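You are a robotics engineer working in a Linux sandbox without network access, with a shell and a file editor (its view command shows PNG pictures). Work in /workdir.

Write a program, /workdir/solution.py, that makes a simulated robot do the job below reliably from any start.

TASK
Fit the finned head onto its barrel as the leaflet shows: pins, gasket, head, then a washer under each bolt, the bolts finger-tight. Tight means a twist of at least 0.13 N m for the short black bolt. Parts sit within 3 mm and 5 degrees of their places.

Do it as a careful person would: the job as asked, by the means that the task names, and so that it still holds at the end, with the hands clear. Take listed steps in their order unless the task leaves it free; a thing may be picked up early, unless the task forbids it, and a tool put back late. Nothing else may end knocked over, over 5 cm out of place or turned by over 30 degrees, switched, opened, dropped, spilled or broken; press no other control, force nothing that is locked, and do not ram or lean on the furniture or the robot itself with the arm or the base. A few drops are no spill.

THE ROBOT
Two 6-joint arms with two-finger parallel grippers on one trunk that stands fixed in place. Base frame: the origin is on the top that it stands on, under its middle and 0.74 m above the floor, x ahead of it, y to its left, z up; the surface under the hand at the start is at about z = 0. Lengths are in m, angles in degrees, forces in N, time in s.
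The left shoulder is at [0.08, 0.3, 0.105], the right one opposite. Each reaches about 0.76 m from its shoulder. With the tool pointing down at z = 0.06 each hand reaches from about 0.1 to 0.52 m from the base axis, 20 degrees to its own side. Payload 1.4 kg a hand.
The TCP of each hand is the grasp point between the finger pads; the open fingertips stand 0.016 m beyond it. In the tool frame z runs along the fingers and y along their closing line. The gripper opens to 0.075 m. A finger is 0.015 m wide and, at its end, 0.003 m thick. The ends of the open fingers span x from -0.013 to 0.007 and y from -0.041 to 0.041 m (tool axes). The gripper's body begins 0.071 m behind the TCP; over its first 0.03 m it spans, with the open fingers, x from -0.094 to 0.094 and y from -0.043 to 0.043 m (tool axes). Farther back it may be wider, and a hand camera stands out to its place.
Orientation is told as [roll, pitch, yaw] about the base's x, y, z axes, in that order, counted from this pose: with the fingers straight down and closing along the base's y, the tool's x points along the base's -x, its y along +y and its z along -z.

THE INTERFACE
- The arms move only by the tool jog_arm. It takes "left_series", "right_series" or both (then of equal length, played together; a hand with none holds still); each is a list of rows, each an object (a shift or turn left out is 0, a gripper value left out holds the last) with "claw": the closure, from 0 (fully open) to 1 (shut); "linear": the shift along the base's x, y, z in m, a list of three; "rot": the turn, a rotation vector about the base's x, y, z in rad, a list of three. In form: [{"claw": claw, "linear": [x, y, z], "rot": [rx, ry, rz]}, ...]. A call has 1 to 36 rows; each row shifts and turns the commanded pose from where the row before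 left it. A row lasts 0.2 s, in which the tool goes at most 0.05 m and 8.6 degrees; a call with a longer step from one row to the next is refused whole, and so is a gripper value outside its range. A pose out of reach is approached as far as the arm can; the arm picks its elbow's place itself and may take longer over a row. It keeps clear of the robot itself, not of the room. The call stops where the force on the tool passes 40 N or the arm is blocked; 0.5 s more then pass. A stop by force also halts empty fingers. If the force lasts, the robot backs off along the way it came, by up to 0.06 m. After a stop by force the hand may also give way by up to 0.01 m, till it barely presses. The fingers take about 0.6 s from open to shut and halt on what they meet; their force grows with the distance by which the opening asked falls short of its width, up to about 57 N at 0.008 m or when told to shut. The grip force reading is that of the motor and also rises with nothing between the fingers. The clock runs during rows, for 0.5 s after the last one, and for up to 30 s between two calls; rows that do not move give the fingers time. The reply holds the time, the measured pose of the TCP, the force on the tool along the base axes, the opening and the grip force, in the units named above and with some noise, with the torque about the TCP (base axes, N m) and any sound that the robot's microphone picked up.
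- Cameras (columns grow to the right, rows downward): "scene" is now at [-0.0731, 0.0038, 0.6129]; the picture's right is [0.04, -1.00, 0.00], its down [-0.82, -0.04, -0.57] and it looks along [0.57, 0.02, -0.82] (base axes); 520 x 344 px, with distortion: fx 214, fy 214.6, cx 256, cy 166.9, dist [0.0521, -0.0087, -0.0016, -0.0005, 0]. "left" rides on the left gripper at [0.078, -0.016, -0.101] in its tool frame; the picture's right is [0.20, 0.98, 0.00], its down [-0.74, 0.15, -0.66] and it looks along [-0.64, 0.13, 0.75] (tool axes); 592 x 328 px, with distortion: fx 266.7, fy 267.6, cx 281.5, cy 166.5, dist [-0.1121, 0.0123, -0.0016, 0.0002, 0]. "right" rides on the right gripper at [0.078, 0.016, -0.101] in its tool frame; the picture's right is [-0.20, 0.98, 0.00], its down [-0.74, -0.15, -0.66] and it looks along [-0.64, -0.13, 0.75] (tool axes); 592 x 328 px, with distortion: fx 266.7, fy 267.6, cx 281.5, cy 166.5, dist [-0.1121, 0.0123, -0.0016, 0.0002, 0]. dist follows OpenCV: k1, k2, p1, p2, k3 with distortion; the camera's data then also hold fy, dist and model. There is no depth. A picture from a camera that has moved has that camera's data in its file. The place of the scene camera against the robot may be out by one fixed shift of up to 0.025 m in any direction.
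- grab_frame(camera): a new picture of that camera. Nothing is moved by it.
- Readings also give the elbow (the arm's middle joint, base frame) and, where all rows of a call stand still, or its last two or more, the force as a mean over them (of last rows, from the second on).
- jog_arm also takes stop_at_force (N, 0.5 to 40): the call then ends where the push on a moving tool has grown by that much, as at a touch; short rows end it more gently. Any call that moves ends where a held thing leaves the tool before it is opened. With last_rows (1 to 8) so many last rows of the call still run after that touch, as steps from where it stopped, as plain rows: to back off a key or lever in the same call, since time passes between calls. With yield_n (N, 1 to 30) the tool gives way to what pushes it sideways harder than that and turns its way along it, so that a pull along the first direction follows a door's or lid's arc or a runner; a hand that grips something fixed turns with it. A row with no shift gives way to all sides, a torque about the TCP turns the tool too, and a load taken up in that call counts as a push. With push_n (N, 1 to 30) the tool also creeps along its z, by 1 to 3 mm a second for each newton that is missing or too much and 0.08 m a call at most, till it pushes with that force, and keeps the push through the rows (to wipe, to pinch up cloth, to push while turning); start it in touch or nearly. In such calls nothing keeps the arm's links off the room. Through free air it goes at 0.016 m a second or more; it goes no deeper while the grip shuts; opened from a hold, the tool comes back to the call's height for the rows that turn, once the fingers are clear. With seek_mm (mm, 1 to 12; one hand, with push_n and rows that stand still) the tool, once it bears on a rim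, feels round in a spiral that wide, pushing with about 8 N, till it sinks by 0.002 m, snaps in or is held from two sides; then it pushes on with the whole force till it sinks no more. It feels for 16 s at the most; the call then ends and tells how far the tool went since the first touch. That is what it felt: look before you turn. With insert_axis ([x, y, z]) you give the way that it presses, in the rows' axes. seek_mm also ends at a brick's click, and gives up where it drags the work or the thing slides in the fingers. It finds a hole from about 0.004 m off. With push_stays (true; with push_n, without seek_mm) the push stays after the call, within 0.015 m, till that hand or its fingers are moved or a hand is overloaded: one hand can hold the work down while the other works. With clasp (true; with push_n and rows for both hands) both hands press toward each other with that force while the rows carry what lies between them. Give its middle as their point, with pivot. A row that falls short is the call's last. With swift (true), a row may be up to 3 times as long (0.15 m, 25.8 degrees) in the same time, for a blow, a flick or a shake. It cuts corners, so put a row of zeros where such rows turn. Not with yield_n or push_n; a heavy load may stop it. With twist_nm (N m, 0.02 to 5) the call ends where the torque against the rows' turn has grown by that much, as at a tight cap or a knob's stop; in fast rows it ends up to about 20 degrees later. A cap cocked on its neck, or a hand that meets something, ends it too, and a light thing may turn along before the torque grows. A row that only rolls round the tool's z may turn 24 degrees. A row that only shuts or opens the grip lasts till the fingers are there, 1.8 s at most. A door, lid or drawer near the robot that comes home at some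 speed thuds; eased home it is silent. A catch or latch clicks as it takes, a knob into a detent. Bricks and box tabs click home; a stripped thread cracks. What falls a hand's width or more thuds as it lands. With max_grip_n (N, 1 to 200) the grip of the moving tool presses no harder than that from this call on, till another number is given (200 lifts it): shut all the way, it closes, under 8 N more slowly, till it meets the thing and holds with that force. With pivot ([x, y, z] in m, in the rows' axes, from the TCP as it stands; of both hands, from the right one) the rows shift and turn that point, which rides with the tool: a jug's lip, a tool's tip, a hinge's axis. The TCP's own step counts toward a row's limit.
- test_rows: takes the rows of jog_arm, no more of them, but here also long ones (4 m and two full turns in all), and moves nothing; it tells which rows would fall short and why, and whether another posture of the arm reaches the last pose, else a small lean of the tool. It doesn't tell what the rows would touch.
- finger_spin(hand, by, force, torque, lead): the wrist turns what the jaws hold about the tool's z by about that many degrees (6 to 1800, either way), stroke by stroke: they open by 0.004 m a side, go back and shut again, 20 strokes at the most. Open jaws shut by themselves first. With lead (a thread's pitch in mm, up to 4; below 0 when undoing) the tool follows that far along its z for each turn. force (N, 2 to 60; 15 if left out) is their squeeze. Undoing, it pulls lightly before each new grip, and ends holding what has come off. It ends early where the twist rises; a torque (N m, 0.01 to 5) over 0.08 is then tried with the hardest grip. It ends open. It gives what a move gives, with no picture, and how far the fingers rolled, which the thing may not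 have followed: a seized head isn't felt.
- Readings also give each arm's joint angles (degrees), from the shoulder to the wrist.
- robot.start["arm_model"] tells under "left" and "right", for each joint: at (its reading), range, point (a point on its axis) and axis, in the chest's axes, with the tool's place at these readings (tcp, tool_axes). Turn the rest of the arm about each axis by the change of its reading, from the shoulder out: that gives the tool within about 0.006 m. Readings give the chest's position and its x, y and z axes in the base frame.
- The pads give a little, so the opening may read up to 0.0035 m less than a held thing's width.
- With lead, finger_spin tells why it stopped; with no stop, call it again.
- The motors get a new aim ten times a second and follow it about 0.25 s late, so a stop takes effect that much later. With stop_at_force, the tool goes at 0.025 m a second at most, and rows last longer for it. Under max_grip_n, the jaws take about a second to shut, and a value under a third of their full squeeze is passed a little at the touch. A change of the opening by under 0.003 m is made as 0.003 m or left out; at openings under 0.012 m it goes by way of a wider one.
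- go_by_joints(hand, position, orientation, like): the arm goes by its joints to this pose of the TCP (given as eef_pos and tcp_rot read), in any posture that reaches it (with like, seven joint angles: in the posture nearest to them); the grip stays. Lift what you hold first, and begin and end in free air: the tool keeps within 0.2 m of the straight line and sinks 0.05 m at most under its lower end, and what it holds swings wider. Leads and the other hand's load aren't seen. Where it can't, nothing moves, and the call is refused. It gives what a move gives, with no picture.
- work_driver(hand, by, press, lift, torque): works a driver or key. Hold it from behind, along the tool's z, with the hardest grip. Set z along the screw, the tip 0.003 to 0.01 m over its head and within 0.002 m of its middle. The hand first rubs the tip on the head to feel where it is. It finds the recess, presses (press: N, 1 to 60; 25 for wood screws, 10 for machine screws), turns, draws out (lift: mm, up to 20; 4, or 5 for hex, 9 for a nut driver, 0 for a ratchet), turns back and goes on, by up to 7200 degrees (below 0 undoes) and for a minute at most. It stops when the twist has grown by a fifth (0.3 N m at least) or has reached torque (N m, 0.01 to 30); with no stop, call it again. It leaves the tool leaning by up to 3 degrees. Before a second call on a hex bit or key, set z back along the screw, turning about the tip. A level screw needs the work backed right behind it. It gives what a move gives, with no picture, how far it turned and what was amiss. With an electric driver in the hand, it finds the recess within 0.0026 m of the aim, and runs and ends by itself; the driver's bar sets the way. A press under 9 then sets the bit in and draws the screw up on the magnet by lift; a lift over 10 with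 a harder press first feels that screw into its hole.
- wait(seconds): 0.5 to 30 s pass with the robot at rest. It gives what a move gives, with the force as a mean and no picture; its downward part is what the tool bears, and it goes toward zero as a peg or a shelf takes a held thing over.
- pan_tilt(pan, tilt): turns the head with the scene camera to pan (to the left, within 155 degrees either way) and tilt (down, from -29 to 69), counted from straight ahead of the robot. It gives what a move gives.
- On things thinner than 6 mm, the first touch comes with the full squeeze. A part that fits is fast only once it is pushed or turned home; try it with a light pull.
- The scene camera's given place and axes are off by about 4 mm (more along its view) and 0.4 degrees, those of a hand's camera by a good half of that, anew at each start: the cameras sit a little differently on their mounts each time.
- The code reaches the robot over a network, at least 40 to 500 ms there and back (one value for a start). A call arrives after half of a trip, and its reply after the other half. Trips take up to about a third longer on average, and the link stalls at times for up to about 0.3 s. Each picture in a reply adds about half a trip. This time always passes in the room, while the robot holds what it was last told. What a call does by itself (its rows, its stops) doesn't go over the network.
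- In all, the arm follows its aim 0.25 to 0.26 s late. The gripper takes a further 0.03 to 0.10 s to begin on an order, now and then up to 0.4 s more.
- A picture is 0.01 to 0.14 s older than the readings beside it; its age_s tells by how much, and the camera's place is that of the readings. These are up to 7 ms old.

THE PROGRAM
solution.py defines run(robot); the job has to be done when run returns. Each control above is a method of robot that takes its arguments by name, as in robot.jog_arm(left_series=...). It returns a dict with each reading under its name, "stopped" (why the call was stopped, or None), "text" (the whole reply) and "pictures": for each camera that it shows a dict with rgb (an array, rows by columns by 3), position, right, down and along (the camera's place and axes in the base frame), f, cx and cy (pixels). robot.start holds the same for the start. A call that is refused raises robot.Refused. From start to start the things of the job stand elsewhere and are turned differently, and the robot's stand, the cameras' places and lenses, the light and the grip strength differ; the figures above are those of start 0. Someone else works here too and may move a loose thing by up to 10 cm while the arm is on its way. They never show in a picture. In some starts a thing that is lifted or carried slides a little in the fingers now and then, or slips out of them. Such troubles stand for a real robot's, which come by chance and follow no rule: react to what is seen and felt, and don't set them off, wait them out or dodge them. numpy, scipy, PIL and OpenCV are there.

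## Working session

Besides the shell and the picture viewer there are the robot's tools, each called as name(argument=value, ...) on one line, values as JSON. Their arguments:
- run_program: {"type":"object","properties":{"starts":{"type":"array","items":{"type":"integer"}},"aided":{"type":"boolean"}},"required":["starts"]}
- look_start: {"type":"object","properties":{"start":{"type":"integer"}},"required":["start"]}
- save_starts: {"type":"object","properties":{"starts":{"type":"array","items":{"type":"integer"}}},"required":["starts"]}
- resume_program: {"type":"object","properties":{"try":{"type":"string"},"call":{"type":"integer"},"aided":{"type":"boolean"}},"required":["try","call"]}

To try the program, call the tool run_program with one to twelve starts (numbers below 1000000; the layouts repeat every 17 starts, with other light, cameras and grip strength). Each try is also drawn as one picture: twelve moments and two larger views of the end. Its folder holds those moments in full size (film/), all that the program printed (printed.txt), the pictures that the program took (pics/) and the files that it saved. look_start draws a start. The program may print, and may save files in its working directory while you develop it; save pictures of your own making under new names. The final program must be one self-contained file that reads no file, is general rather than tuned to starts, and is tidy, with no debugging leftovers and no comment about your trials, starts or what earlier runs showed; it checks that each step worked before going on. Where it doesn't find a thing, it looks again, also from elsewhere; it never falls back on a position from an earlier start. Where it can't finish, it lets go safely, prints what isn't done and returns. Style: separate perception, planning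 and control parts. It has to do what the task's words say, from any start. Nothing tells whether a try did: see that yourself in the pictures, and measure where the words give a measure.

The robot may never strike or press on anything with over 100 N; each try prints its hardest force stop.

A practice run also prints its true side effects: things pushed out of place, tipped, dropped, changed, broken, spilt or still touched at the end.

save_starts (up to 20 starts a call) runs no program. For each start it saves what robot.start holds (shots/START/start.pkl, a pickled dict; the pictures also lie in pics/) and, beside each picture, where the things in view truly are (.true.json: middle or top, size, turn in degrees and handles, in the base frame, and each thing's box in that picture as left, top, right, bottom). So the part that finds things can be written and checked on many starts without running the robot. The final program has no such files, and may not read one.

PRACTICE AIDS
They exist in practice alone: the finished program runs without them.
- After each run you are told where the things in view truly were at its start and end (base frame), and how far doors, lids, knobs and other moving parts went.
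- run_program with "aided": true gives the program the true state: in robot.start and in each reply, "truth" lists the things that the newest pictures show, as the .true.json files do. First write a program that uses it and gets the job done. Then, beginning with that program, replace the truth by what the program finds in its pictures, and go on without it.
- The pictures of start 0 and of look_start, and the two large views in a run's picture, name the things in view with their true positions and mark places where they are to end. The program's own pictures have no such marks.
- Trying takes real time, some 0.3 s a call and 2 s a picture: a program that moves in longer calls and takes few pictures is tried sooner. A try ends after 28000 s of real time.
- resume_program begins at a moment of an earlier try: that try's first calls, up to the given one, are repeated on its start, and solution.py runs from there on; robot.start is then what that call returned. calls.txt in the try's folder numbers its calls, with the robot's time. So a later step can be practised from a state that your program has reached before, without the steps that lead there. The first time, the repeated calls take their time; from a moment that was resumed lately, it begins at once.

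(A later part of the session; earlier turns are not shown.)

```bash
cd /workdir/dev; cat m/h_work.py
```

```text
# ---------------------------------------------------------------- control: moving about and looking

LANDMARKS = ("barrel", "gasket", "head", "gasket board", "bolt board")
SMALL_THINGS_LAYER = Block.on(np.eye(4), 0.3, 0, 0, 0.07, 1, 1)


class Workplace:
    """Both arms at the table: leads them about, and finds out with their cameras what is where."""

    def __init__(self, robot):
        self.robot = robot
        self.arms = [Arm(robot, side) for side in ("left", "right")]
        self.arms[0].partner, self.arms[1].partner = self.arms[::-1]
        self.calibration = Calibration([arm.kin for arm in self.arms])
        self.bench, self.scene_offset, self.posts = Bench(), np.zeros(3), {}

    def nearer_first(self, point):
        return sorted(self.arms, key=lambda arm: norm(point - arm.kin.base))

    def obstacles(self, arm, but=(), other_at=None):
        other = arm.partner
        return [TABLE, MAST, *arm_blocks(other.kin, other.q if other_at is None else other_at, other.width, ARMS_APART),
                *self.bench.blocks(but)]

    def room(self, arm, width=0.0):
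        load = arm.part and np.vstack([block.corners() for block in arm.part.blocks()])
        return Room(arm.kin, [*self.obstacles(arm), SMALL_THINGS_LAYER], max(arm.width, width), load)

    def apart(self, arm, q, other_q):
        """How much room an arm has from the other one."""
        other = arm.partner
        return Room(arm.kin, arm_blocks(other.kin, other_q, other.width, ARMS_APART), arm.width).round_all(q)

    def go(self, arm, q, **options):
        """Leads an arm through free air; sends the other one to its rest if that is in the way."""
        if np.abs(q - arm.q).max() < 1.5:
            return
        other, width = arm.partner, max(arm.width, options.get("width") or 0)
        if other.part is None and self.apart(arm, q, other.q) < 0.015:
            self.park(other)
        try:
            way = self.room(arm, width).route(arm.q, q)
        except Trouble:
            if other.part is not None or np.abs(other.q - PARKED).max() < 5:
                raise
            other.travel(self.room(other).route(other.q, PARKED))
            way = self.room(arm, width).route(arm.q, q)
        arm.travel(way, **options)

    def park(self, arm):
        self.go(arm, PARKED)

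    def aligned_picture(self, arm, things, hulls=()):
        """A picture by which the hand's pose has been set right against known things, and whether that worked."""
        picture = arm.picture()
        leeway = spread(2, 0.4) if things == [self.bench["barrel"]] else spread(0.8, 0.2)
        correction = self.bench.register(picture.without(hulls), things, leeway)
        if correction is not None:
            picture.pose, arm.fix = correction @ picture.pose, correction @ arm.fix
        return picture, correction is not None

    # -- the large things

    def scene_pictures(self):
        for pan, tilt in ((0, 55), (25, 60), (-25, 60), (0, 42)):
            self.robot.pan_tilt(pan=pan, tilt=tilt)
            picture = Picture(self.robot.grab_frame(camera="scene")["pictures"]["scene"])
            picture.pose = shift(*self.scene_offset) @ picture.pose
            yield picture

    def find_from_afar(self, names):
        """Finds large things roughly with the scene camera, whose place is set right by what is known."""
        poses = {}
        for picture in self.scene_pictures():
            known = [thing for thing in self.bench.all(*LANDMARKS) if thing.name not in names]
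            if known:
                correction = self.bench.register(picture, known, spread(6, 0.4))
                picture.pose = picture.pose if correction is None else correction @ picture.pose
            elif "barrel" not in poses:
                barrel = find_large(picture, "barrel")
                self.scene_offset[2] = 0 if barrel is None else DECK_Z - barrel[2, 3]
                picture.pose = shift(*self.scene_offset) @ picture.pose
            for name in names:
                pose = None if name in poses else find_large(picture, name)
                if pose is not None:
                    poses[name] = upright(*pose[:2, 3], LEVELS[name], yaw_of(pose))
            if len(poses) == len(names):
                return poses
        raise Trouble("not found: " + ", ".join(name for name in names if name not in poses))

    def fit_large(self, picture, thing):
        shape = self.bench.shape(thing)
        if self.calibration.count(kin=picture.kin) < 2:
            return locate(picture, [thing.pose], shape, 56)
        fit = track([picture], thing.pose, shape, spread(3, 0.7), (5, 4, 3, 2, 2))
        if fit.score > 0.75 and self.calibration.count(thing=thing):
            return fit
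        poses = [thing.pose @ turn(2, yaw) for yaw in (-4, -2, 0, 2, 4)]
        anew = locate_level(picture, poses, shape, 28, spread((10, 10, 3), (0.7, 0.7, 3)))
        return anew if anew.score > fit.score + 0.05 else fit

    def sight(self, picture, things):
        """Fits the large things that a hand's picture shows; gives those that were found."""
        found = []
        for thing in things:
            eye, others = picture.pose[:3, 3], self.bench.blocks([thing])
            edges = place(thing.pose, thing.outline(place(inv(thing.pose), eye))[:, :3])
            least = 0.35 if "board" in thing.name else 0.5
            if norm(eye - thing.pose[:3, 3]) > 0.42 or view_of(picture, picture.pose, edges, others).mean() < least:
                continue
            fit = self.fit_large(picture, thing)
            fit.score < 0.7 and say(thing.name, 'score %.2f shown %.2f' % (fit.score, fit.shown), untwist(inv(thing.pose) @ fit.pose) / U6)  # DEV
            if fit.score > 0.6 and fit.shown > 0.3:
                self.calibration.add(picture, thing, fit)
                found.append(thing)
                self.check_front(picture, thing, fit)
        return found

    def check_front(self, picture, thing, fit):
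        if thing.name in FRONTS and not thing.fitted:
            exact = copy.copy(picture)
            exact.pose = thing.pose @ inv(self.calibration.sightings[-1][3])
            thing.front_evidence += front_evidence(exact, thing, self.bench.blocks([thing]))
            if thing.front_evidence < 0:
                self.calibration.turn_round(thing)

    def go_to_best(self, arm, views, merit, wanted, allowed=lambda q: True):
        """Takes the hand's camera to the best of some viewpoints that has room."""
        room = self.room(arm)
        ranked = [q for q, _ in sorted(views, key=lambda v: np.abs(v[0] - arm.q).max() / 4000 - merit(*v))]
        for need in (wanted, 0.7 * wanted):
            for q in itertools.islice((q for q in ranked if room.round_all(q) > need and allowed(q)), 4):
                try:
                    way = room.route(arm.q, q, need)
                except Trouble:
                    continue
                if np.abs(q - arm.q).max() > 1:
                    arm.travel(way)
                return
        raise Trouble("no place to look from")

    def calibrate(self, arm):
        """Looks at the barrel from several postures, which shows how the arm differs from its readings."""
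        barrel, pictures = self.bench["barrel"], []
        deck = place(barrel.pose, DECK_OUTLINE[::6, :3])
        views = [(q, camera) for q, camera in viewpoints(arm.kin, [barrel.pose[:3, 3]], (0.17, 0.27), (-10, 30))
                 if unit(camera[:3, 3] - barrel.pose[:3, 3])[2] > 0.6 and view_of(arm.lens, camera, deck, []).mean() > 0.9]
        for _ in range(6):
            first = not pictures
            self.go_to_best(arm, views, lambda q, _: self.calibration.gain(arm.kin, q, barrel) / 16
                            - first * norm(q[4:] - (90, 0)) / 300, (0.06, 0.04, 0.03)[len(pictures)])
            picture = arm.picture()
            views = [view for view in views if np.abs(view[0] - arm.q).max() > 10]
            if self.sight(picture, [barrel]):
                self.scene_offset[:2] = (barrel.pose - barrel.first_pose)[:2, 3]
                for thing in self.bench.things:
                    if not self.calibration.count(thing=thing):
                        thing.pose = shift(*self.scene_offset[:2]) @ thing.first_pose
                if not first:
                    self.sight(picture, self.bench.all(*LANDMARKS[1:]))
                pictures.append(picture)
            if len(pictures) == 3:
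                return pictures
        raise Trouble(f"the {arm.side} hand's camera doesn't find the barrel")

    def make_sure_of_front(self, thing):
        """Looks at a thing from further sides till it is plain which way its front points."""
        for arm in self.nearer_first(thing.pose[:3, 3]) * 2:
            if thing.front_evidence > 0.45:
                return
            others = self.bench.blocks([thing])
            edges = place(thing.pose, thing.outline(Z)[::5, :3])

            def merit(_, camera):
                fronts = [front_view(arm.lens, camera, thing.pose @ turn(2, yaw), thing.name, others) for yaw in (0, 180)]
                return max(fronts) + 2 * min(view_of(arm.lens, camera, edges, others).mean(), 0.8)
            self.park(arm.partner)
            views = [view for view in viewpoints(arm.kin, [edges.mean(0)], (0.17, 0.3), (-10, 45))
                     if np.abs(view[0] - arm.q).max() > 15]
            self.go_to_best(arm, views, merit, 0.03)
            self.sight(arm.picture(), self.bench.all(*LANDMARKS))
        if thing.front_evidence < 0.15:
            raise Trouble(f"the front of the {thing.name} can't be made out")

    def find_again(self, thing):
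        """Finds a large thing that isn't where it was."""
        for arm in self.arms:
            self.park(arm)
        pose = self.find_from_afar([thing.name])[thing.name]
        self.calibration.forget(thing)
        thing.pose = thing.first_pose = pose
        thing.front_evidence = 0.0
        self.make_sure_of_front(thing)

    def view_stack(self, arm, marks, cover, hulls=(), liking=lambda camera: 0, allowed=lambda q: True):
        """An aligned picture from a place where the hand's camera sees both the stack and some points on or over it."""
        barrel = self.bench["barrel"]
        stack, others = place(barrel.pose, barrel.outline(Z)[::8, :3]), self.bench.blocks([barrel])
        if arm not in self.posts:
            self.posts[arm] = list(viewpoints(arm.kin, [barrel.pose[:3, 3] + 0.03 * Z], (0.16, 0.39), (-5, 45), 1000))

        def merit(_, camera):
            sight = marks.mean(0) - camera[:3, 3]
            return (2 * view_of(arm.lens, camera, marks, cover).mean()
                    + 2 * min(view_of(arm.lens, camera, stack, others).mean(), 0.85)
                    - 4 * max(norm(sight), 0.17) - 2 * abs(unit(sight)[2] + 0.65) + liking(camera))
        views = self.posts[arm] + [(arm.q, arm.kin.true(arm.q) @ arm.kin.mount)]
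        for _ in range(3):
            self.go_to_best(arm, views, merit, 0.03, allowed)
            picture, aligned = self.aligned_picture(arm, [barrel], hulls)
            if aligned:
                say('   view merit %.2f' % merit(0, picture.pose), 'sight', marks.mean(0) - picture.pose[:3, 3])  # DEV
                return picture
            views = [view for view in views if np.abs(view[0] - arm.q).max() > 20]
        raise Trouble("the barrel isn't where it was")

    # -- the small parts

    def comb(self, arm, middle, half, count, pictures=(), calibrating=False):
        """Takes pictures till the table round a place has been seen from several sides."""
        grid = box_corners(*[np.arange(-h - 0.1, h + 0.101, 0.02) for h in half], [0])
        weights = np.exp(-norm(np.maximum(np.abs(grid[:, :2]) - half, 0), axis=1) / 0.08)
        spots, blocks, pictures = place(middle, grid), self.bench.blocks(), list(pictures)
        tops = heights([block for thing in self.bench.all(*LANDMARKS) for block in thing.blocks()], spots)
        spots[:, 2] = tops + 0.012
        weights = weights * within_reach(spots) * np.where(tops > 0.037, 3, 1) * (tops < 0.0385)
        spots, weights = spots[weights > 0], weights[weights > 0]
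        coverage = Coverage(spots, weights, blocks)
        views = list(viewpoints(arm.kin, spots[weights > 0.5 * min(weights.max(), 1)], (0.2, 0.3), (-25, 15)))
        for picture in pictures:
            coverage.add(picture)
        for _ in range(count):
            self.go_to_best(arm, views, lambda _, camera: coverage.gain(arm.lens, camera), 0.03)
            pictures.append(arm.picture())
            if calibrating:
                self.sight(pictures[-1], self.bench.all(*LANDMARKS))
            coverage.add(pictures[-1])
        return pictures

    def align(self, pictures):
        for picture in pictures:
            picture.pose = picture.kin.true(picture.q) @ picture.kin.mount
            correction = self.bench.register(picture, self.bench.all(*LANDMARKS), spread(1.2, 0.3))
            picture.pose = picture.pose if correction is None else correction @ picture.pose

    def missing(self, name):
        """How many parts of a kind are neither fitted nor known to lie somewhere."""
        fitted = [part for part in self.bench["barrel"].fitted if part.name == name]
        return len(SEATS[name]) - len(fitted) - len(self.bench.all(name))

    def note_parts(self, name, pictures, middle, radius):
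        """Adds the parts that some pictures show round a place to what is known."""
        for part in PartFinder(name, pictures, self.bench).find(middle, radius):
            part.trust -= 0.1 * sum(overlap(part, other) for other in self.bench.disproved)
            say('   candidate', name, '%.2f' % part.trust, part.middle * 1e3, 'L' * bool(lies(part.pose)), dev_miss(part)) if part.trust > 0.6 else None  # DEV
            if part.trust > 0.62 and self.missing(name) > 0 and not any(overlap(part, other) for other in self.bench.all(name)):
                self.bench.things.append(part)

    def search_for(self, name, last_seen):
        """Looks for missing parts: round where one was last, then all over the table."""
        wanted = self.missing(name)
        tiles = sorted(box_corners((0.3, 0.46), (-0.42, -0.21, 0, 0.21, 0.42), [0]), key=lambda p: norm(p - last_seen))
        for middle in ([last_seen * (1, 1, 0)] * 2 + tiles) * 2:
            arm = self.nearer_first(middle)[0]
            self.park(arm.partner)
            pictures = self.comb(arm, shift(*middle), (0.09, 0.09), 4)
            self.align(pictures)
            self.note_parts(name, pictures, middle, 0.2)
            if self.missing(name) < wanted:
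                return
        raise Failure(f"a {name} is nowhere to be found")

    def look_at_hands(self):
        """Finds how the cameras sit on the hands, and takes the arms out of the scene camera's view."""
        for arm in self.arms:
            self.calibration.see_fingers(arm.kin, arm.picture(self.robot.start["pictures"][arm.side]), arm.width)
            arm.travel([PARKED])
            self.calibration.see_fingers(arm.kin, arm.picture(), arm.width)
            arm.grip(0.026)
            arm.picture()

    def survey(self):
        """Calibrates the arms and finds everything."""
        for arm in self.arms:
            self.park(arm)
        poses = self.find_from_afar(list(LEVELS))
        self.bench.things = [Thing(name, poses[name]) for name in LEVELS]
        pictures = {}
        for arm, name in zip(self.arms, ("gasket board", "bolt board")):
            seen = self.calibrate(arm)
            pictures[name] = self.comb(arm, self.bench[name].pose, BODIES[name][0][4:], 6, seen, calibrating=True)
            self.park(arm)
        self.bench["leaflet"].pose = self.find_from_afar(["leaflet"])["leaflet"]
        for board, names in (("gasket board", ["pin"]), ("bolt board", ["washer", "bolt"])):
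            self.align(pictures[board])
            for name in names:
                self.note_parts(name, pictures[board], self.bench[board].pose[:3, 3], 0.26)
        for name in FRONTS:
            self.make_sure_of_front(self.bench[name])
```

```bash
cd /workdir/dev; cat m/i_job.py
```

```text
# ---------------------------------------------------------------- control: the job

GRIP_FORCE = {"pin": 35, "gasket": 35, "head": 200, "washer": 22, "bolt": 45}
# How many millimetres from its mark a part may be when it is lowered, and where else it is tried if it doesn't go in.
AIM_SLACK = {"pin": 0.6, "gasket": 0.5, "head": 0.5, "washer": 0.6, "bolt": 0.6}
OTHER_AIMS = np.array([(0, 0), (0, 0), (1.3, 0), (-1.3, 0), (0, 1.3), (0, -1.3)]) * MM
EMPTY_WIDTH, SPIN_GRIP = 0.004, 25
# The twist that proves a bolt tight in spite of the joints' friction, and the turn by which its thread is used up.
TIGHT_TWIST, USUAL_TURN = 0.3, 1750


class Job(Workplace):
    """Fits the parts one by one, and checks each."""

    def __init__(self, robot):
        super().__init__(robot)
        self.last_seen, self.failed, self.taken_from, self.watching_from = {}, [], None, None
        self.turned = [0] * len(BOLT_HOLES)

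    # -- taking a part

    def is_on_stack(self, part):
        return np.all(np.abs(place(inv(self.bench["barrel"].pose), part.middle)) < (0.065, 0.06, 0.075))

    def plan(self, name, seat):
        """The loose part that is easiest to bring to a seat, and the plan for it."""
        if not self.bench.all(name):
            self.search_for(name, self.last_seen.get(name, self.bench["gasket board" if name == "pin" else "bolt board"].pose[:3, 3]))
        goal, plans = self.bench["barrel"].pose @ seat, []
        for part in [part for part in self.bench.all(name) if self.is_on_stack(part)] or self.bench.all(name):
            planners = [GripPlanner(arm, name, goal, self.obstacles(arm, [part], PARKED), self.failed)
                        for arm in self.nearer_first(part.pose[:3, 3])]
            plans.append((part, planners))
        best, limit = None, 25
        for kind in ("transfer", "detour"):
            for part, planners in plans:
                for planner in planners:
                    plan = planner.transfer(part.pose, limit) if kind == "transfer" else planner.detour(part.pose, planners, limit)
                    if plan:
                        best, limit = (part, plan), plan.cost - 0.3
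        if best is None:
            raise Trouble(f"no grip reaches the {name}")
        say('PLAN', name, best[1].arm.side, 'cost %.1f' % best[1].cost, 'detour' * best[1].is_detour, 'at', best[0].middle * 1e3, 'tilt %.0f -> %.0f' % tuple(np.arcsin(-(p @ best[1].grip.pose)[2, 0]) / DEG for p in (best[1].start, best[1].goal)))  # DEV
        return best

    def look_again(self, part, pictures):
        """Where pictures from close by show a loose part to be now, or None."""
        if part.name in FRONTS:
            shape, leeway = self.bench.shape(part), spread(4, 1.5)
            fit = track(pictures, part.pose, shape, leeway, (8, 6, 4, 3, 2, 2))
            fit = fit if fit.score > 0.7 else locate(pictures[-1], [part.pose], shape, 40)
            say('   look', part.name, 'score %.2f shown %.2f' % (fit.score, fit.shown), untwist(inv(part.pose) @ fit.pose) / U6)  # DEV
            return fit.pose if fit.score > 0.6 and fit.shown > 0.25 else None
        finder, barrel = PartFinder(part.name, pictures, self.bench, self.is_on_stack(part)), self.bench["barrel"]
        others = [other for other in self.bench.all(part.name) if other is not part]
        others += [Thing(other.name, barrel.pose @ other.pose) for other in barrel.fitted if other.name == part.name]
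        found = [finder.fit(part.pose, 0.15)] + finder.find(part.middle, 0.021, 8)
        found = max((new for new in found if not any(overlap(new, other) for other in others)), key=lambda new: new.trust, default=None)
        say('   look', part.name, 'trust %.2f' % found.trust, (found.middle - part.middle) * 1e3, dev_miss(found))  # DEV
        return found.pose if found and found.trust > 0.5 else None

    def lose(self, part, place_seen):
        """Notes that a part isn't where it was taken to be."""
        if part.name in FRONTS:
            self.find_again(part)
        else:
            self.bench.things.remove(part)
            self.bench.disproved.append(part)
            self.last_seen[part.name] = place_seen

    def approach(self, part, plan):
        """Brings the open hand round a part, looking twice on the way; tells whether the plan still holds."""
        arm, grip, pictures = plan.arm, plan.grip, []
        landmarks = [thing for thing in self.bench.all(*LANDMARKS[:1 if self.is_on_stack(part) else None]) if thing is not part]
        self.go(arm, arm.kin.solve(shift(0, 0, HOVER) @ plan.start @ grip.pose, 0.5), width=max(grip.opening, 0.045))
        for height in (0.022, 0):
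            pictures.append(self.aligned_picture(arm, landmarks)[0])
            pose = self.look_again(part, pictures)
            if pose is None:
                self.withdraw(arm)
                self.lose(part, part.middle)
                return False
            part.pose = pose
            start = min(like_poses(part.name, pose), key=lambda p: norm(p - plan.start))
            change, plan.start = gap(plan.start, start), start
            if height and (norm(change[:3]) > 0.005 or norm(change[3:]) > 10 * DEG):
                return False
            hand = start @ grip.pose
            if height:
                arm.slide(shift(0, 0, height) @ hand, 0.3, width=grip.opening)
            else:
                arm.settle(shift(0, 0, arm.pose[2, 3] - hand[2, 3]) @ hand, slack=1.2, height_slack=4, twist_slack=3, rounds=4)
                arm.slide(hand)
                arm.settle(hand, slack=1.0, height_slack=0.9, twist_slack=3, rounds=4)
                say('   at grip', gap(hand, arm.pose) / U6, 'F', arm.force)  # DEV
        return True

    def take(self, part, plan):
        arm, grip = plan.arm, plan.grip
        arm.grip(0, GRIP_FORCE[part.name])
        say('   gripped', arm.width)  # DEV
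        if not grip.width - 0.004 < arm.width < grip.width + 0.005:
            arm.grip(grip.opening)
            self.failed.append(plan)
            raise Trouble(f"the fingers didn't close on the {part.name} as planned")
        self.bench.things.remove(part)
        self.calibration.forget(part)
        self.last_seen[part.name] = part.middle
        offset = place(inv(arm.pose) @ plan.start @ grip.pose, PINCH) - PINCH
        plan.held = part.pose = shift(offset[0], 0, offset[2]) @ inv(grip.pose)
        arm.part, self.taken_from = part, plan.start
        arm.rise(HOVER)
        self.check_hold(arm)

    @staticmethod
    def check_hold(arm):
        if arm.width < EMPTY_WIDTH:
            raise Trouble(f"the {arm.part.name} has slipped out of the fingers")

    @staticmethod
    def let_go(arm, opening, height=0.0):
        part, arm.part = arm.part, None
        part.pose = arm.pose @ part.pose
        arm.rest()
        arm.grip(opening)
        if height:
            arm.rise(height)
        return part

    def set_down(self, arm, hand, opening):
        """Carries the part in hand to where it rests when the hand has a certain pose, and lets go of it."""
        self.go(arm, arm.kin.solve(shift(0, 0, HOVER) @ hand, 0))
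        self.check_hold(arm)
        self.aligned_picture(arm, self.bench.all(*LANDMARKS), [block.corners() for block in arm.part.blocks(arm.pose)])
        arm.slide(shift(0, 0, 0.006) @ hand)
        arm.settle(shift(0, 0, 0.006) @ hand, slack=1.5, rounds=3)
        arm.lower(0.009)
        return self.let_go(arm, opening, HOVER)

    def lay_down(self, plan):
        """Lays the part in hand on the free spot of a detour."""
        part = self.set_down(plan.arm, plan.goal @ inv(plan.held), plan.grip.opening)
        part.pose = shift(*(part.middle - Thing(part.name, plan.goal).middle)[:2]) @ plan.goal
        self.bench.things.append(part)

    def fetch(self, name, seat):
        """Takes a part in hand in such a way that it can be fitted; gives the plan."""
        for _ in range(8):
            part, plan = self.plan(name, seat)
            if self.approach(part, plan):
                self.take(part, plan)
                if not plan.is_detour:
                    return plan
                self.lay_down(plan)
        raise Trouble(f"no hold was got on a {name}")

    # -- fitting it

    def post_watcher(self, arm, hand):
        """Sets the other arm's camera where it will see the part in hand over the stack, across this hand's own view."""
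        watcher, part = arm.partner, arm.part
        postures = [arm.kin.solve(shift(0, 0, up) @ hand, 0) for up in (0, 0.025)]
        marks = place(hand @ part.pose, SHAPES[part.name](Z)[::8, :3] if part.name in FRONTS else CORES[part.name][:3])
        own_eye, here = place(hand, arm.kin.mount[:3, 3]), watcher.kin.true(watcher.q) @ watcher.kin.mount

        def liking(camera):
            rays = unit((marks.mean(0) - [camera[:3, 3], own_eye]) * (1, 1, 0))
            return (part.name not in FRONTS) * abs(np.cross(*rays)[2]) + 0.12 * np.allclose(camera, here)

        def allowed(q):
            return all(min(self.apart(watcher, q, other_q), self.apart(arm, other_q, q)) > 0.022 for other_q in postures)
        hulls = arm.hulls() + [block.corners() for block in part.blocks(arm.pose)]
        cover = arm_blocks(arm.kin, postures[0], arm.width) + self.bench.blocks()
        self.view_stack(watcher, marks, cover, hulls, liking, allowed)
        self.watching_from = watcher.q

    def stack_pictures(self, arm, part):
        """The picture that a hand takes of a part over the stack, and the other hand's if that is watching."""
        watcher, hulls = arm.partner, [block.corners() for block in part.blocks()]
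        pictures = [arm.picture() if part.name in FRONTS else self.aligned_picture(arm, [self.bench["barrel"]], hulls)[0]]
        if self.watching_from is not None and np.abs(watcher.q - self.watching_from).max() < 1:
            body = [block.corners() for block in arm_blocks(arm.kin, arm.q, arm.width)[4:6]]
            pictures.append(watcher.picture().without(arm.hulls() + body))
        return pictures

    def measure(self, plan, fit_part=True):
        """Sets the hand's pose right by the stack, and finds how the part sits in the hand."""
        arm, part = plan.arm, plan.arm.part
        self.check_hold(arm)
        pictures = self.stack_pictures(arm, Thing(part.name, arm.pose @ part.pose))
        if not fit_part:
            return
        shape, first = self.bench.shape(Thing(part.name, arm.pose @ plan.held)), pictures[:1 if part.name in FRONTS else 2]
        fit = fit_in_hand(first, arm.pose, plan.held, shape)
        if fit.score < 0.6:
            slipped = fit_slipped(first, arm.pose, plan.held, shape)
            say('   slipped?', 'support %.2f -> %.2f' % (fit.support, slipped.support), untwist(inv(plan.held) @ slipped.pose) / U6)  # DEV
            if slipped.support > fit.support + 0.12:
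                fit, plan.held = slipped, slipped.pose
        if part.name in FRONTS:
            if fit.score < 0.5:
                raise Trouble(f"the {part.name} isn't seen in the hand")
            say('   own fit %.2f %.2f' % (fit.score, fit.shown), untwist(inv(plan.held) @ fit.pose) / U6)  # DEV
            plan.held = fit.pose
            fit = track(pictures[-1:], arm.pose @ fit.pose, shape, spread(1.5, 0.4), (4, 3, 2, 2))
            fit.pose = inv(arm.pose) @ fit.pose
        part.pose = fit.pose if fit.score > 0.5 else plan.held
        say('   measure', part.name, 'score %.2f shown %.2f' % (fit.score, fit.shown), untwist(inv(plan.held) @ fit.pose) / U6, dev_miss(Thing(part.name, arm.pose @ part.pose)))  # DEV

    def line_up(self, plan, mark):
        """Brings the part to a mark over its seat, by what the cameras see."""
        arm, part = plan.arm, plan.arm.part
        slack = AIM_SLACK[part.name]
        for _ in range(5):
            arm.settle(mark @ inv(part.pose), part.pose[:3, 3], slack, 1.2, 0.45 if part.name in FRONTS else 6)
            self.measure(plan, fit_part=part.name != "pin")
            miss = gap(arm.pose @ part.pose, mark) / spread(1, 1)
            say('   miss', miss, dev_miss(Thing(part.name, arm.pose @ part.pose)))  # DEV
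            if norm(miss[:2]) < slack + 0.15 and abs(miss[2]) < 2 and norm(miss[3:5]) < 2 and (part.name not in FRONTS or abs(miss[5]) < 0.6):
                return

    def fit_in(self, plan):
        """Carries the part in hand to its seat, lowers it in and lets go."""
        arm, part = plan.arm, plan.arm.part
        entry, release = FITTING[part.name]

        def hand(height):
            return shift(0, 0, height) @ plan.goal @ inv(part.pose)

        def height():
            return (arm.pose @ part.pose - plan.goal)[2, 3]

        def is_in():
            return height() < max(release + 0.0035, entry - 0.009)
        self.watching_from = None
        if part.name != "washer":
            self.post_watcher(arm, hand(entry + 0.004))
        self.go(arm, arm.kin.solve(hand(entry + 0.022), 0), speed=0.5 if part.name == "head" else 0.7)
        for aside in OTHER_AIMS[:{"pin": 2, "bolt": 1}.get(part.name)]:
            self.measure(plan)
            arm.slide(hand(entry + 0.0045))
            self.line_up(plan, plan.goal @ shift(*aside, entry + 0.0035))
            if part.name == "washer":
                return self.let_go(arm, plan.grip.opening, 0.04)
            arm.lower(height() - max(release, entry - 0.014) + 0.0035)
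            say('   lowered to %.1f' % (height() * 1e3), 'F', arm.force, (arm.pose @ part.pose - plan.goal)[:2, 3] * 1e3, arm.width)  # DEV
            for _ in range(2):
                if part.name not in FRONTS and not is_in():
                    arm.feel_for_hole()
                    say('   sought to %.1f' % (height() * 1e3), (arm.pose @ part.pose - plan.goal)[:2, 3] * 1e3, arm.width)  # DEV
            if is_in():
                if height() > release + 0.0035:
                    arm.rise(release - height())
                return self.let_go(arm, plan.grip.opening, 0.04)
            arm.rise(entry + 0.022 - height())
        raise Trouble(f"the {part.name} doesn't go in")

    def seat_pictures(self, part, goal):
        """Pictures of a small part's seat from two sides."""
        marks, cover = place(goal, CORES[part.name]), self.bench.blocks([part])
        marks = marks[np.min([block.distance(marks) for block in cover], 0) > 0]
        arm, pictures = self.nearer_first(goal[:3, 3])[0], []

        def liking(camera):
            return sum(2 * min(norm((camera - picture.pose)[:3, 3]) / 0.15, 1) for picture in pictures)
        self.park(arm.partner)
        for _ in range(2):
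            pictures.append(self.view_stack(arm, marks, cover, liking=liking))
        return pictures

    def inspect(self, arm, part, goal):
        """The pose of a part that an arm has just set on its seat, or None; in doubt it is looked at from elsewhere."""
        pictures = self.stack_pictures(arm, Thing(part.name, goal))
        pose = find_on_stack(pictures[-1:] if part.name in FRONTS else pictures, part.name, goal)
        if part.name in FRONTS or is_seated(part.name, pose, goal):
            return pose
        return find_on_stack(self.seat_pictures(part, goal), part.name, goal)

    # -- mishaps

    def withdraw(self, arm):
        """Lifts a hand clear of what is round it."""
        for _ in range(3):
            if self.room(arm).round_all(arm.q) > 0.012:
                return
            try:
                arm.rise(0.03)
            except Trouble:
                arm.travel([Room.lifted(arm.q, 5)])

    def put_away(self, arm):
        """Sets the part in hand down: a large one where it was taken from, a small one on a free spot."""
        part, hands = arm.part, [self.taken_from @ inv(arm.part.pose)]
        if part.name not in FRONTS:
            hands = []
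            for spot, _ in GripPlanner(arm, part.name, None, self.obstacles(arm)).free_spots():
                hand = turn(2, azimuth(arm.kin, spot) - azimuth(arm.kin, arm.pose[:3, 3])) @ arm.pose
                points = np.vstack([*(block.corners() for block in part.blocks(hand)), place(hand, FINGER_EDGE)])
                hands.append(shift(*spot - np.r_[place(hand, PINCH)[:2], points[:, 2].min()]) @ hand)
        hand = next((hand for hand in hands if arm.kin.solve(hand, 2) is not None), None)
        if hand is None:
            raise Trouble(f"there is no place to put the {part.name} down")
        self.bench.things.append(self.set_down(arm, hand, arm.width + 0.012))

    def recover(self):
        """Frees the hands after a mishap."""
        for arm in self.arms:
            if arm.part and arm.width < EMPTY_WIDTH:
                part = self.let_go(arm, 0.02)
                self.withdraw(arm)
                self.bench.things.append(part)
                self.lose(part, (self.last_seen[part.name] + part.middle) / 2)
            elif not arm.part and arm.is_shut:
                arm.grip(arm.width + 0.012)
            self.withdraw(arm)
            if arm.part:
                self.put_away(arm)

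    def fitted(self, name, hole):
        return min((part for part in self.bench["barrel"].fitted if part.name == name),
                   key=lambda part: norm((part.pose - SEATS[name][hole])[:3, 3]))

    def aim_for(self, name, hole):
        """Where a part is brought down: a bolt has to pass its washer, which may lie a little aside."""
        aside = (self.fitted("washer", hole).pose - SEATS[name][hole])[:2, 3] if name == "bolt" else np.zeros(2)
        return shift(*aside / 2) @ SEATS[name][hole]

    def accept(self, part, hole, pose):
        """Counts a loose part as fitted if it has been seen on its seat, else notes where it is; tells which."""
        barrel, seat = self.bench["barrel"], SEATS[part.name][hole]
        if not is_seated(part.name, pose, barrel.pose @ seat):
            part.pose = part.pose if pose is None else pose
            return False
        self.bench.things.remove(part)
        aside = (inv(barrel.pose @ seat) @ pose)[:2, 3] * (part.name == "washer")
        barrel.fitted.append(Thing(part.name, shift(*aside) @ seat))
        return True

    def check_washer(self, hole):
        """Sets a washer right again if a bolt has pushed it aside."""
        barrel, washer = self.bench["barrel"], self.fitted("washer", hole)
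        barrel.fitted.remove(washer)
        washer.pose, goal = barrel.pose @ washer.pose, barrel.pose @ SEATS["washer"][hole]
        self.bench.things.append(washer)
        if not self.accept(washer, hole, find_on_stack(self.seat_pictures(washer, goal), "washer", goal)):
            self.persist(self.fit_part, "washer", hole, tries=4)

    def fit_part(self, name, hole):
        """Makes one try at fitting a part."""
        if name == "bolt" and self.failed and not any(map(self.is_on_stack, self.bench.all(name))):
            self.check_washer(hole)
        plan = self.fetch(name, self.aim_for(name, hole))
        self.failed.append(plan)
        part = self.fit_in(plan)
        self.bench.things.append(part)
        if not self.accept(part, hole, self.inspect(plan.arm, part, self.bench["barrel"].pose @ SEATS[name][hole])):
            raise Trouble(f"the {name} isn't on its seat")
        self.failed = []

    # -- turning the bolts

    def plan_strokes(self, bolt, top):
        """The arm that turns a bolt best, its hand's lean, and the headings at which each stroke begins and ends."""
        barrel = self.bench["barrel"]
        barrel.fitted.remove(bolt)
        plans = [(*spinning(arm.kin, self.obstacles(arm, other_at=PARKED), top), arm) for arm in self.arms]
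        barrel.fitted.append(bolt)
        cost, *strokes, arm = min(plans, key=lambda plan: plan[0])
        if not strokes:
            raise Failure("no arm can turn a bolt")
        say('SPIN', arm.side, 'cost %.1f' % cost, strokes[0], strokes[1] - strokes[2])  # DEV
        return arm, *strokes

    def tighten(self, hole):
        """Turns a bolt down stroke by stroke; near the end of its thread, each stroke feels for the twist."""
        barrel, bolt = self.bench["barrel"], self.fitted("bolt", hole)
        tight = shift(0, 0, -LOOSE_BOLT_RISE) @ SEATS["bolt"][hole]
        top = place(barrel.pose @ tight, BOLT_LENGTH * Z)
        arm, lean, first, last = self.plan_strokes(bolt, top)

        def hand(heading, up=0.0):
            return spin_pose(top + Z * (up + max(LOOSE_BOLT_RISE - self.turned[hole] / 360 * THREAD_LEAD, 0)), heading, lean)

        def stroke(step):
            return [arm.solve(hand(heading)) for heading in np.linspace(first, last, round((first - last) / step) + 1)]
        self.park(arm.partner)
        self.go(arm, arm.kin.solve(hand(first, 0.03), 0), width=SPIN_OPENING)
        self.aligned_picture(arm, [barrel])
        arm.slide(hand(first))
        near_end = self.turned[hole] > 0
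        while True:
            arm.settle(hand(first), slack=2.5, height_slack=2, twist_slack=8, rounds=3)
            if not near_end:
                arm.sweep(stroke(15), 0, SPIN_GRIP)
            elif self.feels_tight(arm, stroke(6)):
                break
            self.turned[hole] += first - last
            say('   stroke', '%.0f' % self.turned[hole], 'w', arm.width, 'Tz', arm.torque[2], (place(arm.pose, PINCH) - place(hand(last), PINCH)) * 1e3, 'F', arm.force)  # DEV
            if not 0.013 < arm.width < 0.022:
                raise Trouble("the fingers don't hold the bolt's head")
            if self.turned[hole] > 2 * USUAL_TURN:
                self.turned[hole] = 0
                raise Trouble("a bolt doesn't get tight")
            near_end = arm.torque[2] > 0.6 * TIGHT_TWIST or self.turned[hole] > USUAL_TURN
            arm.sweep(stroke(15)[::-1], SPIN_OPENING)
        arm.grip(SPIN_OPENING)
        arm.rise(0.04)
        bolt.pose = tight
        pose = find_on_stack(self.stack_pictures(arm, Thing("bolt", barrel.pose @ tight)), "bolt", barrel.pose @ tight)
        if pose is not None and (pose - barrel.pose @ tight)[2, 3] > 0.003:
            raise Trouble("a bolt is stuck before it is down")

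    @staticmethod
    def feels_tight(arm, way):
        """Turns a bolt in small steps with a firm grip; tells whether the twist rises as at a tight bolt."""
        arm.grip(0, GRIP_FORCE["bolt"])
        for last, q in zip(way, way[1:]):
            arm.run([arm.dragging(q, q - last)] * 2)
            say('      twist', arm.torque[2], arm.width)  # DEV
            if arm.torque[2] > TIGHT_TWIST and 0.013 < arm.width < 0.022:
                arm.rest()
                return True
        return False

    # -- the whole job

    def persist(self, step, *arguments, tries=3):
        """Tries a step till it works."""
        for attempt in range(tries):
            try:
                if attempt:
                    self.recover()
                return step(*arguments)
            except (Trouble, self.robot.Refused) as trouble:
                print(f"trying again, because {trouble}")
                dev_retry(True)  # DEV
        raise Failure("it went wrong again and again")

    def clear_hands(self):
        """Lets go of all, and takes the hands out of the way."""
        self.recover()
        for arm in self.arms:
            self.park(arm)


def run(robot):
    job = Job(robot)
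    steps = [("look at the hands", job.look_at_hands), ("find the parts", lambda: job.persist(job.survey))]
    steps += [(f"fit {name} {hole + 1}", functools.partial(job.persist, job.fit_part, name, hole, tries=8))
              for name in ("pin", "gasket", "head", "washer", "bolt") for hole in range(len(SEATS[name]))]
    steps += [(f"tighten bolt {hole + 1}", functools.partial(job.persist, job.tighten, hole)) for hole in (0, 2, 1, 3)]
    try:
        while steps:
            steps[0][1]()
            steps.pop(0)
    except (Failure, Trouble) as failure:
        print(f"giving up, because {failure}")
    try:
        job.persist(job.clear_hands)
    except Failure:
        steps.append(("clear the hands", None))
    print("not done: " + ", ".join(name for name, _ in steps) if steps else "the job is done")
```

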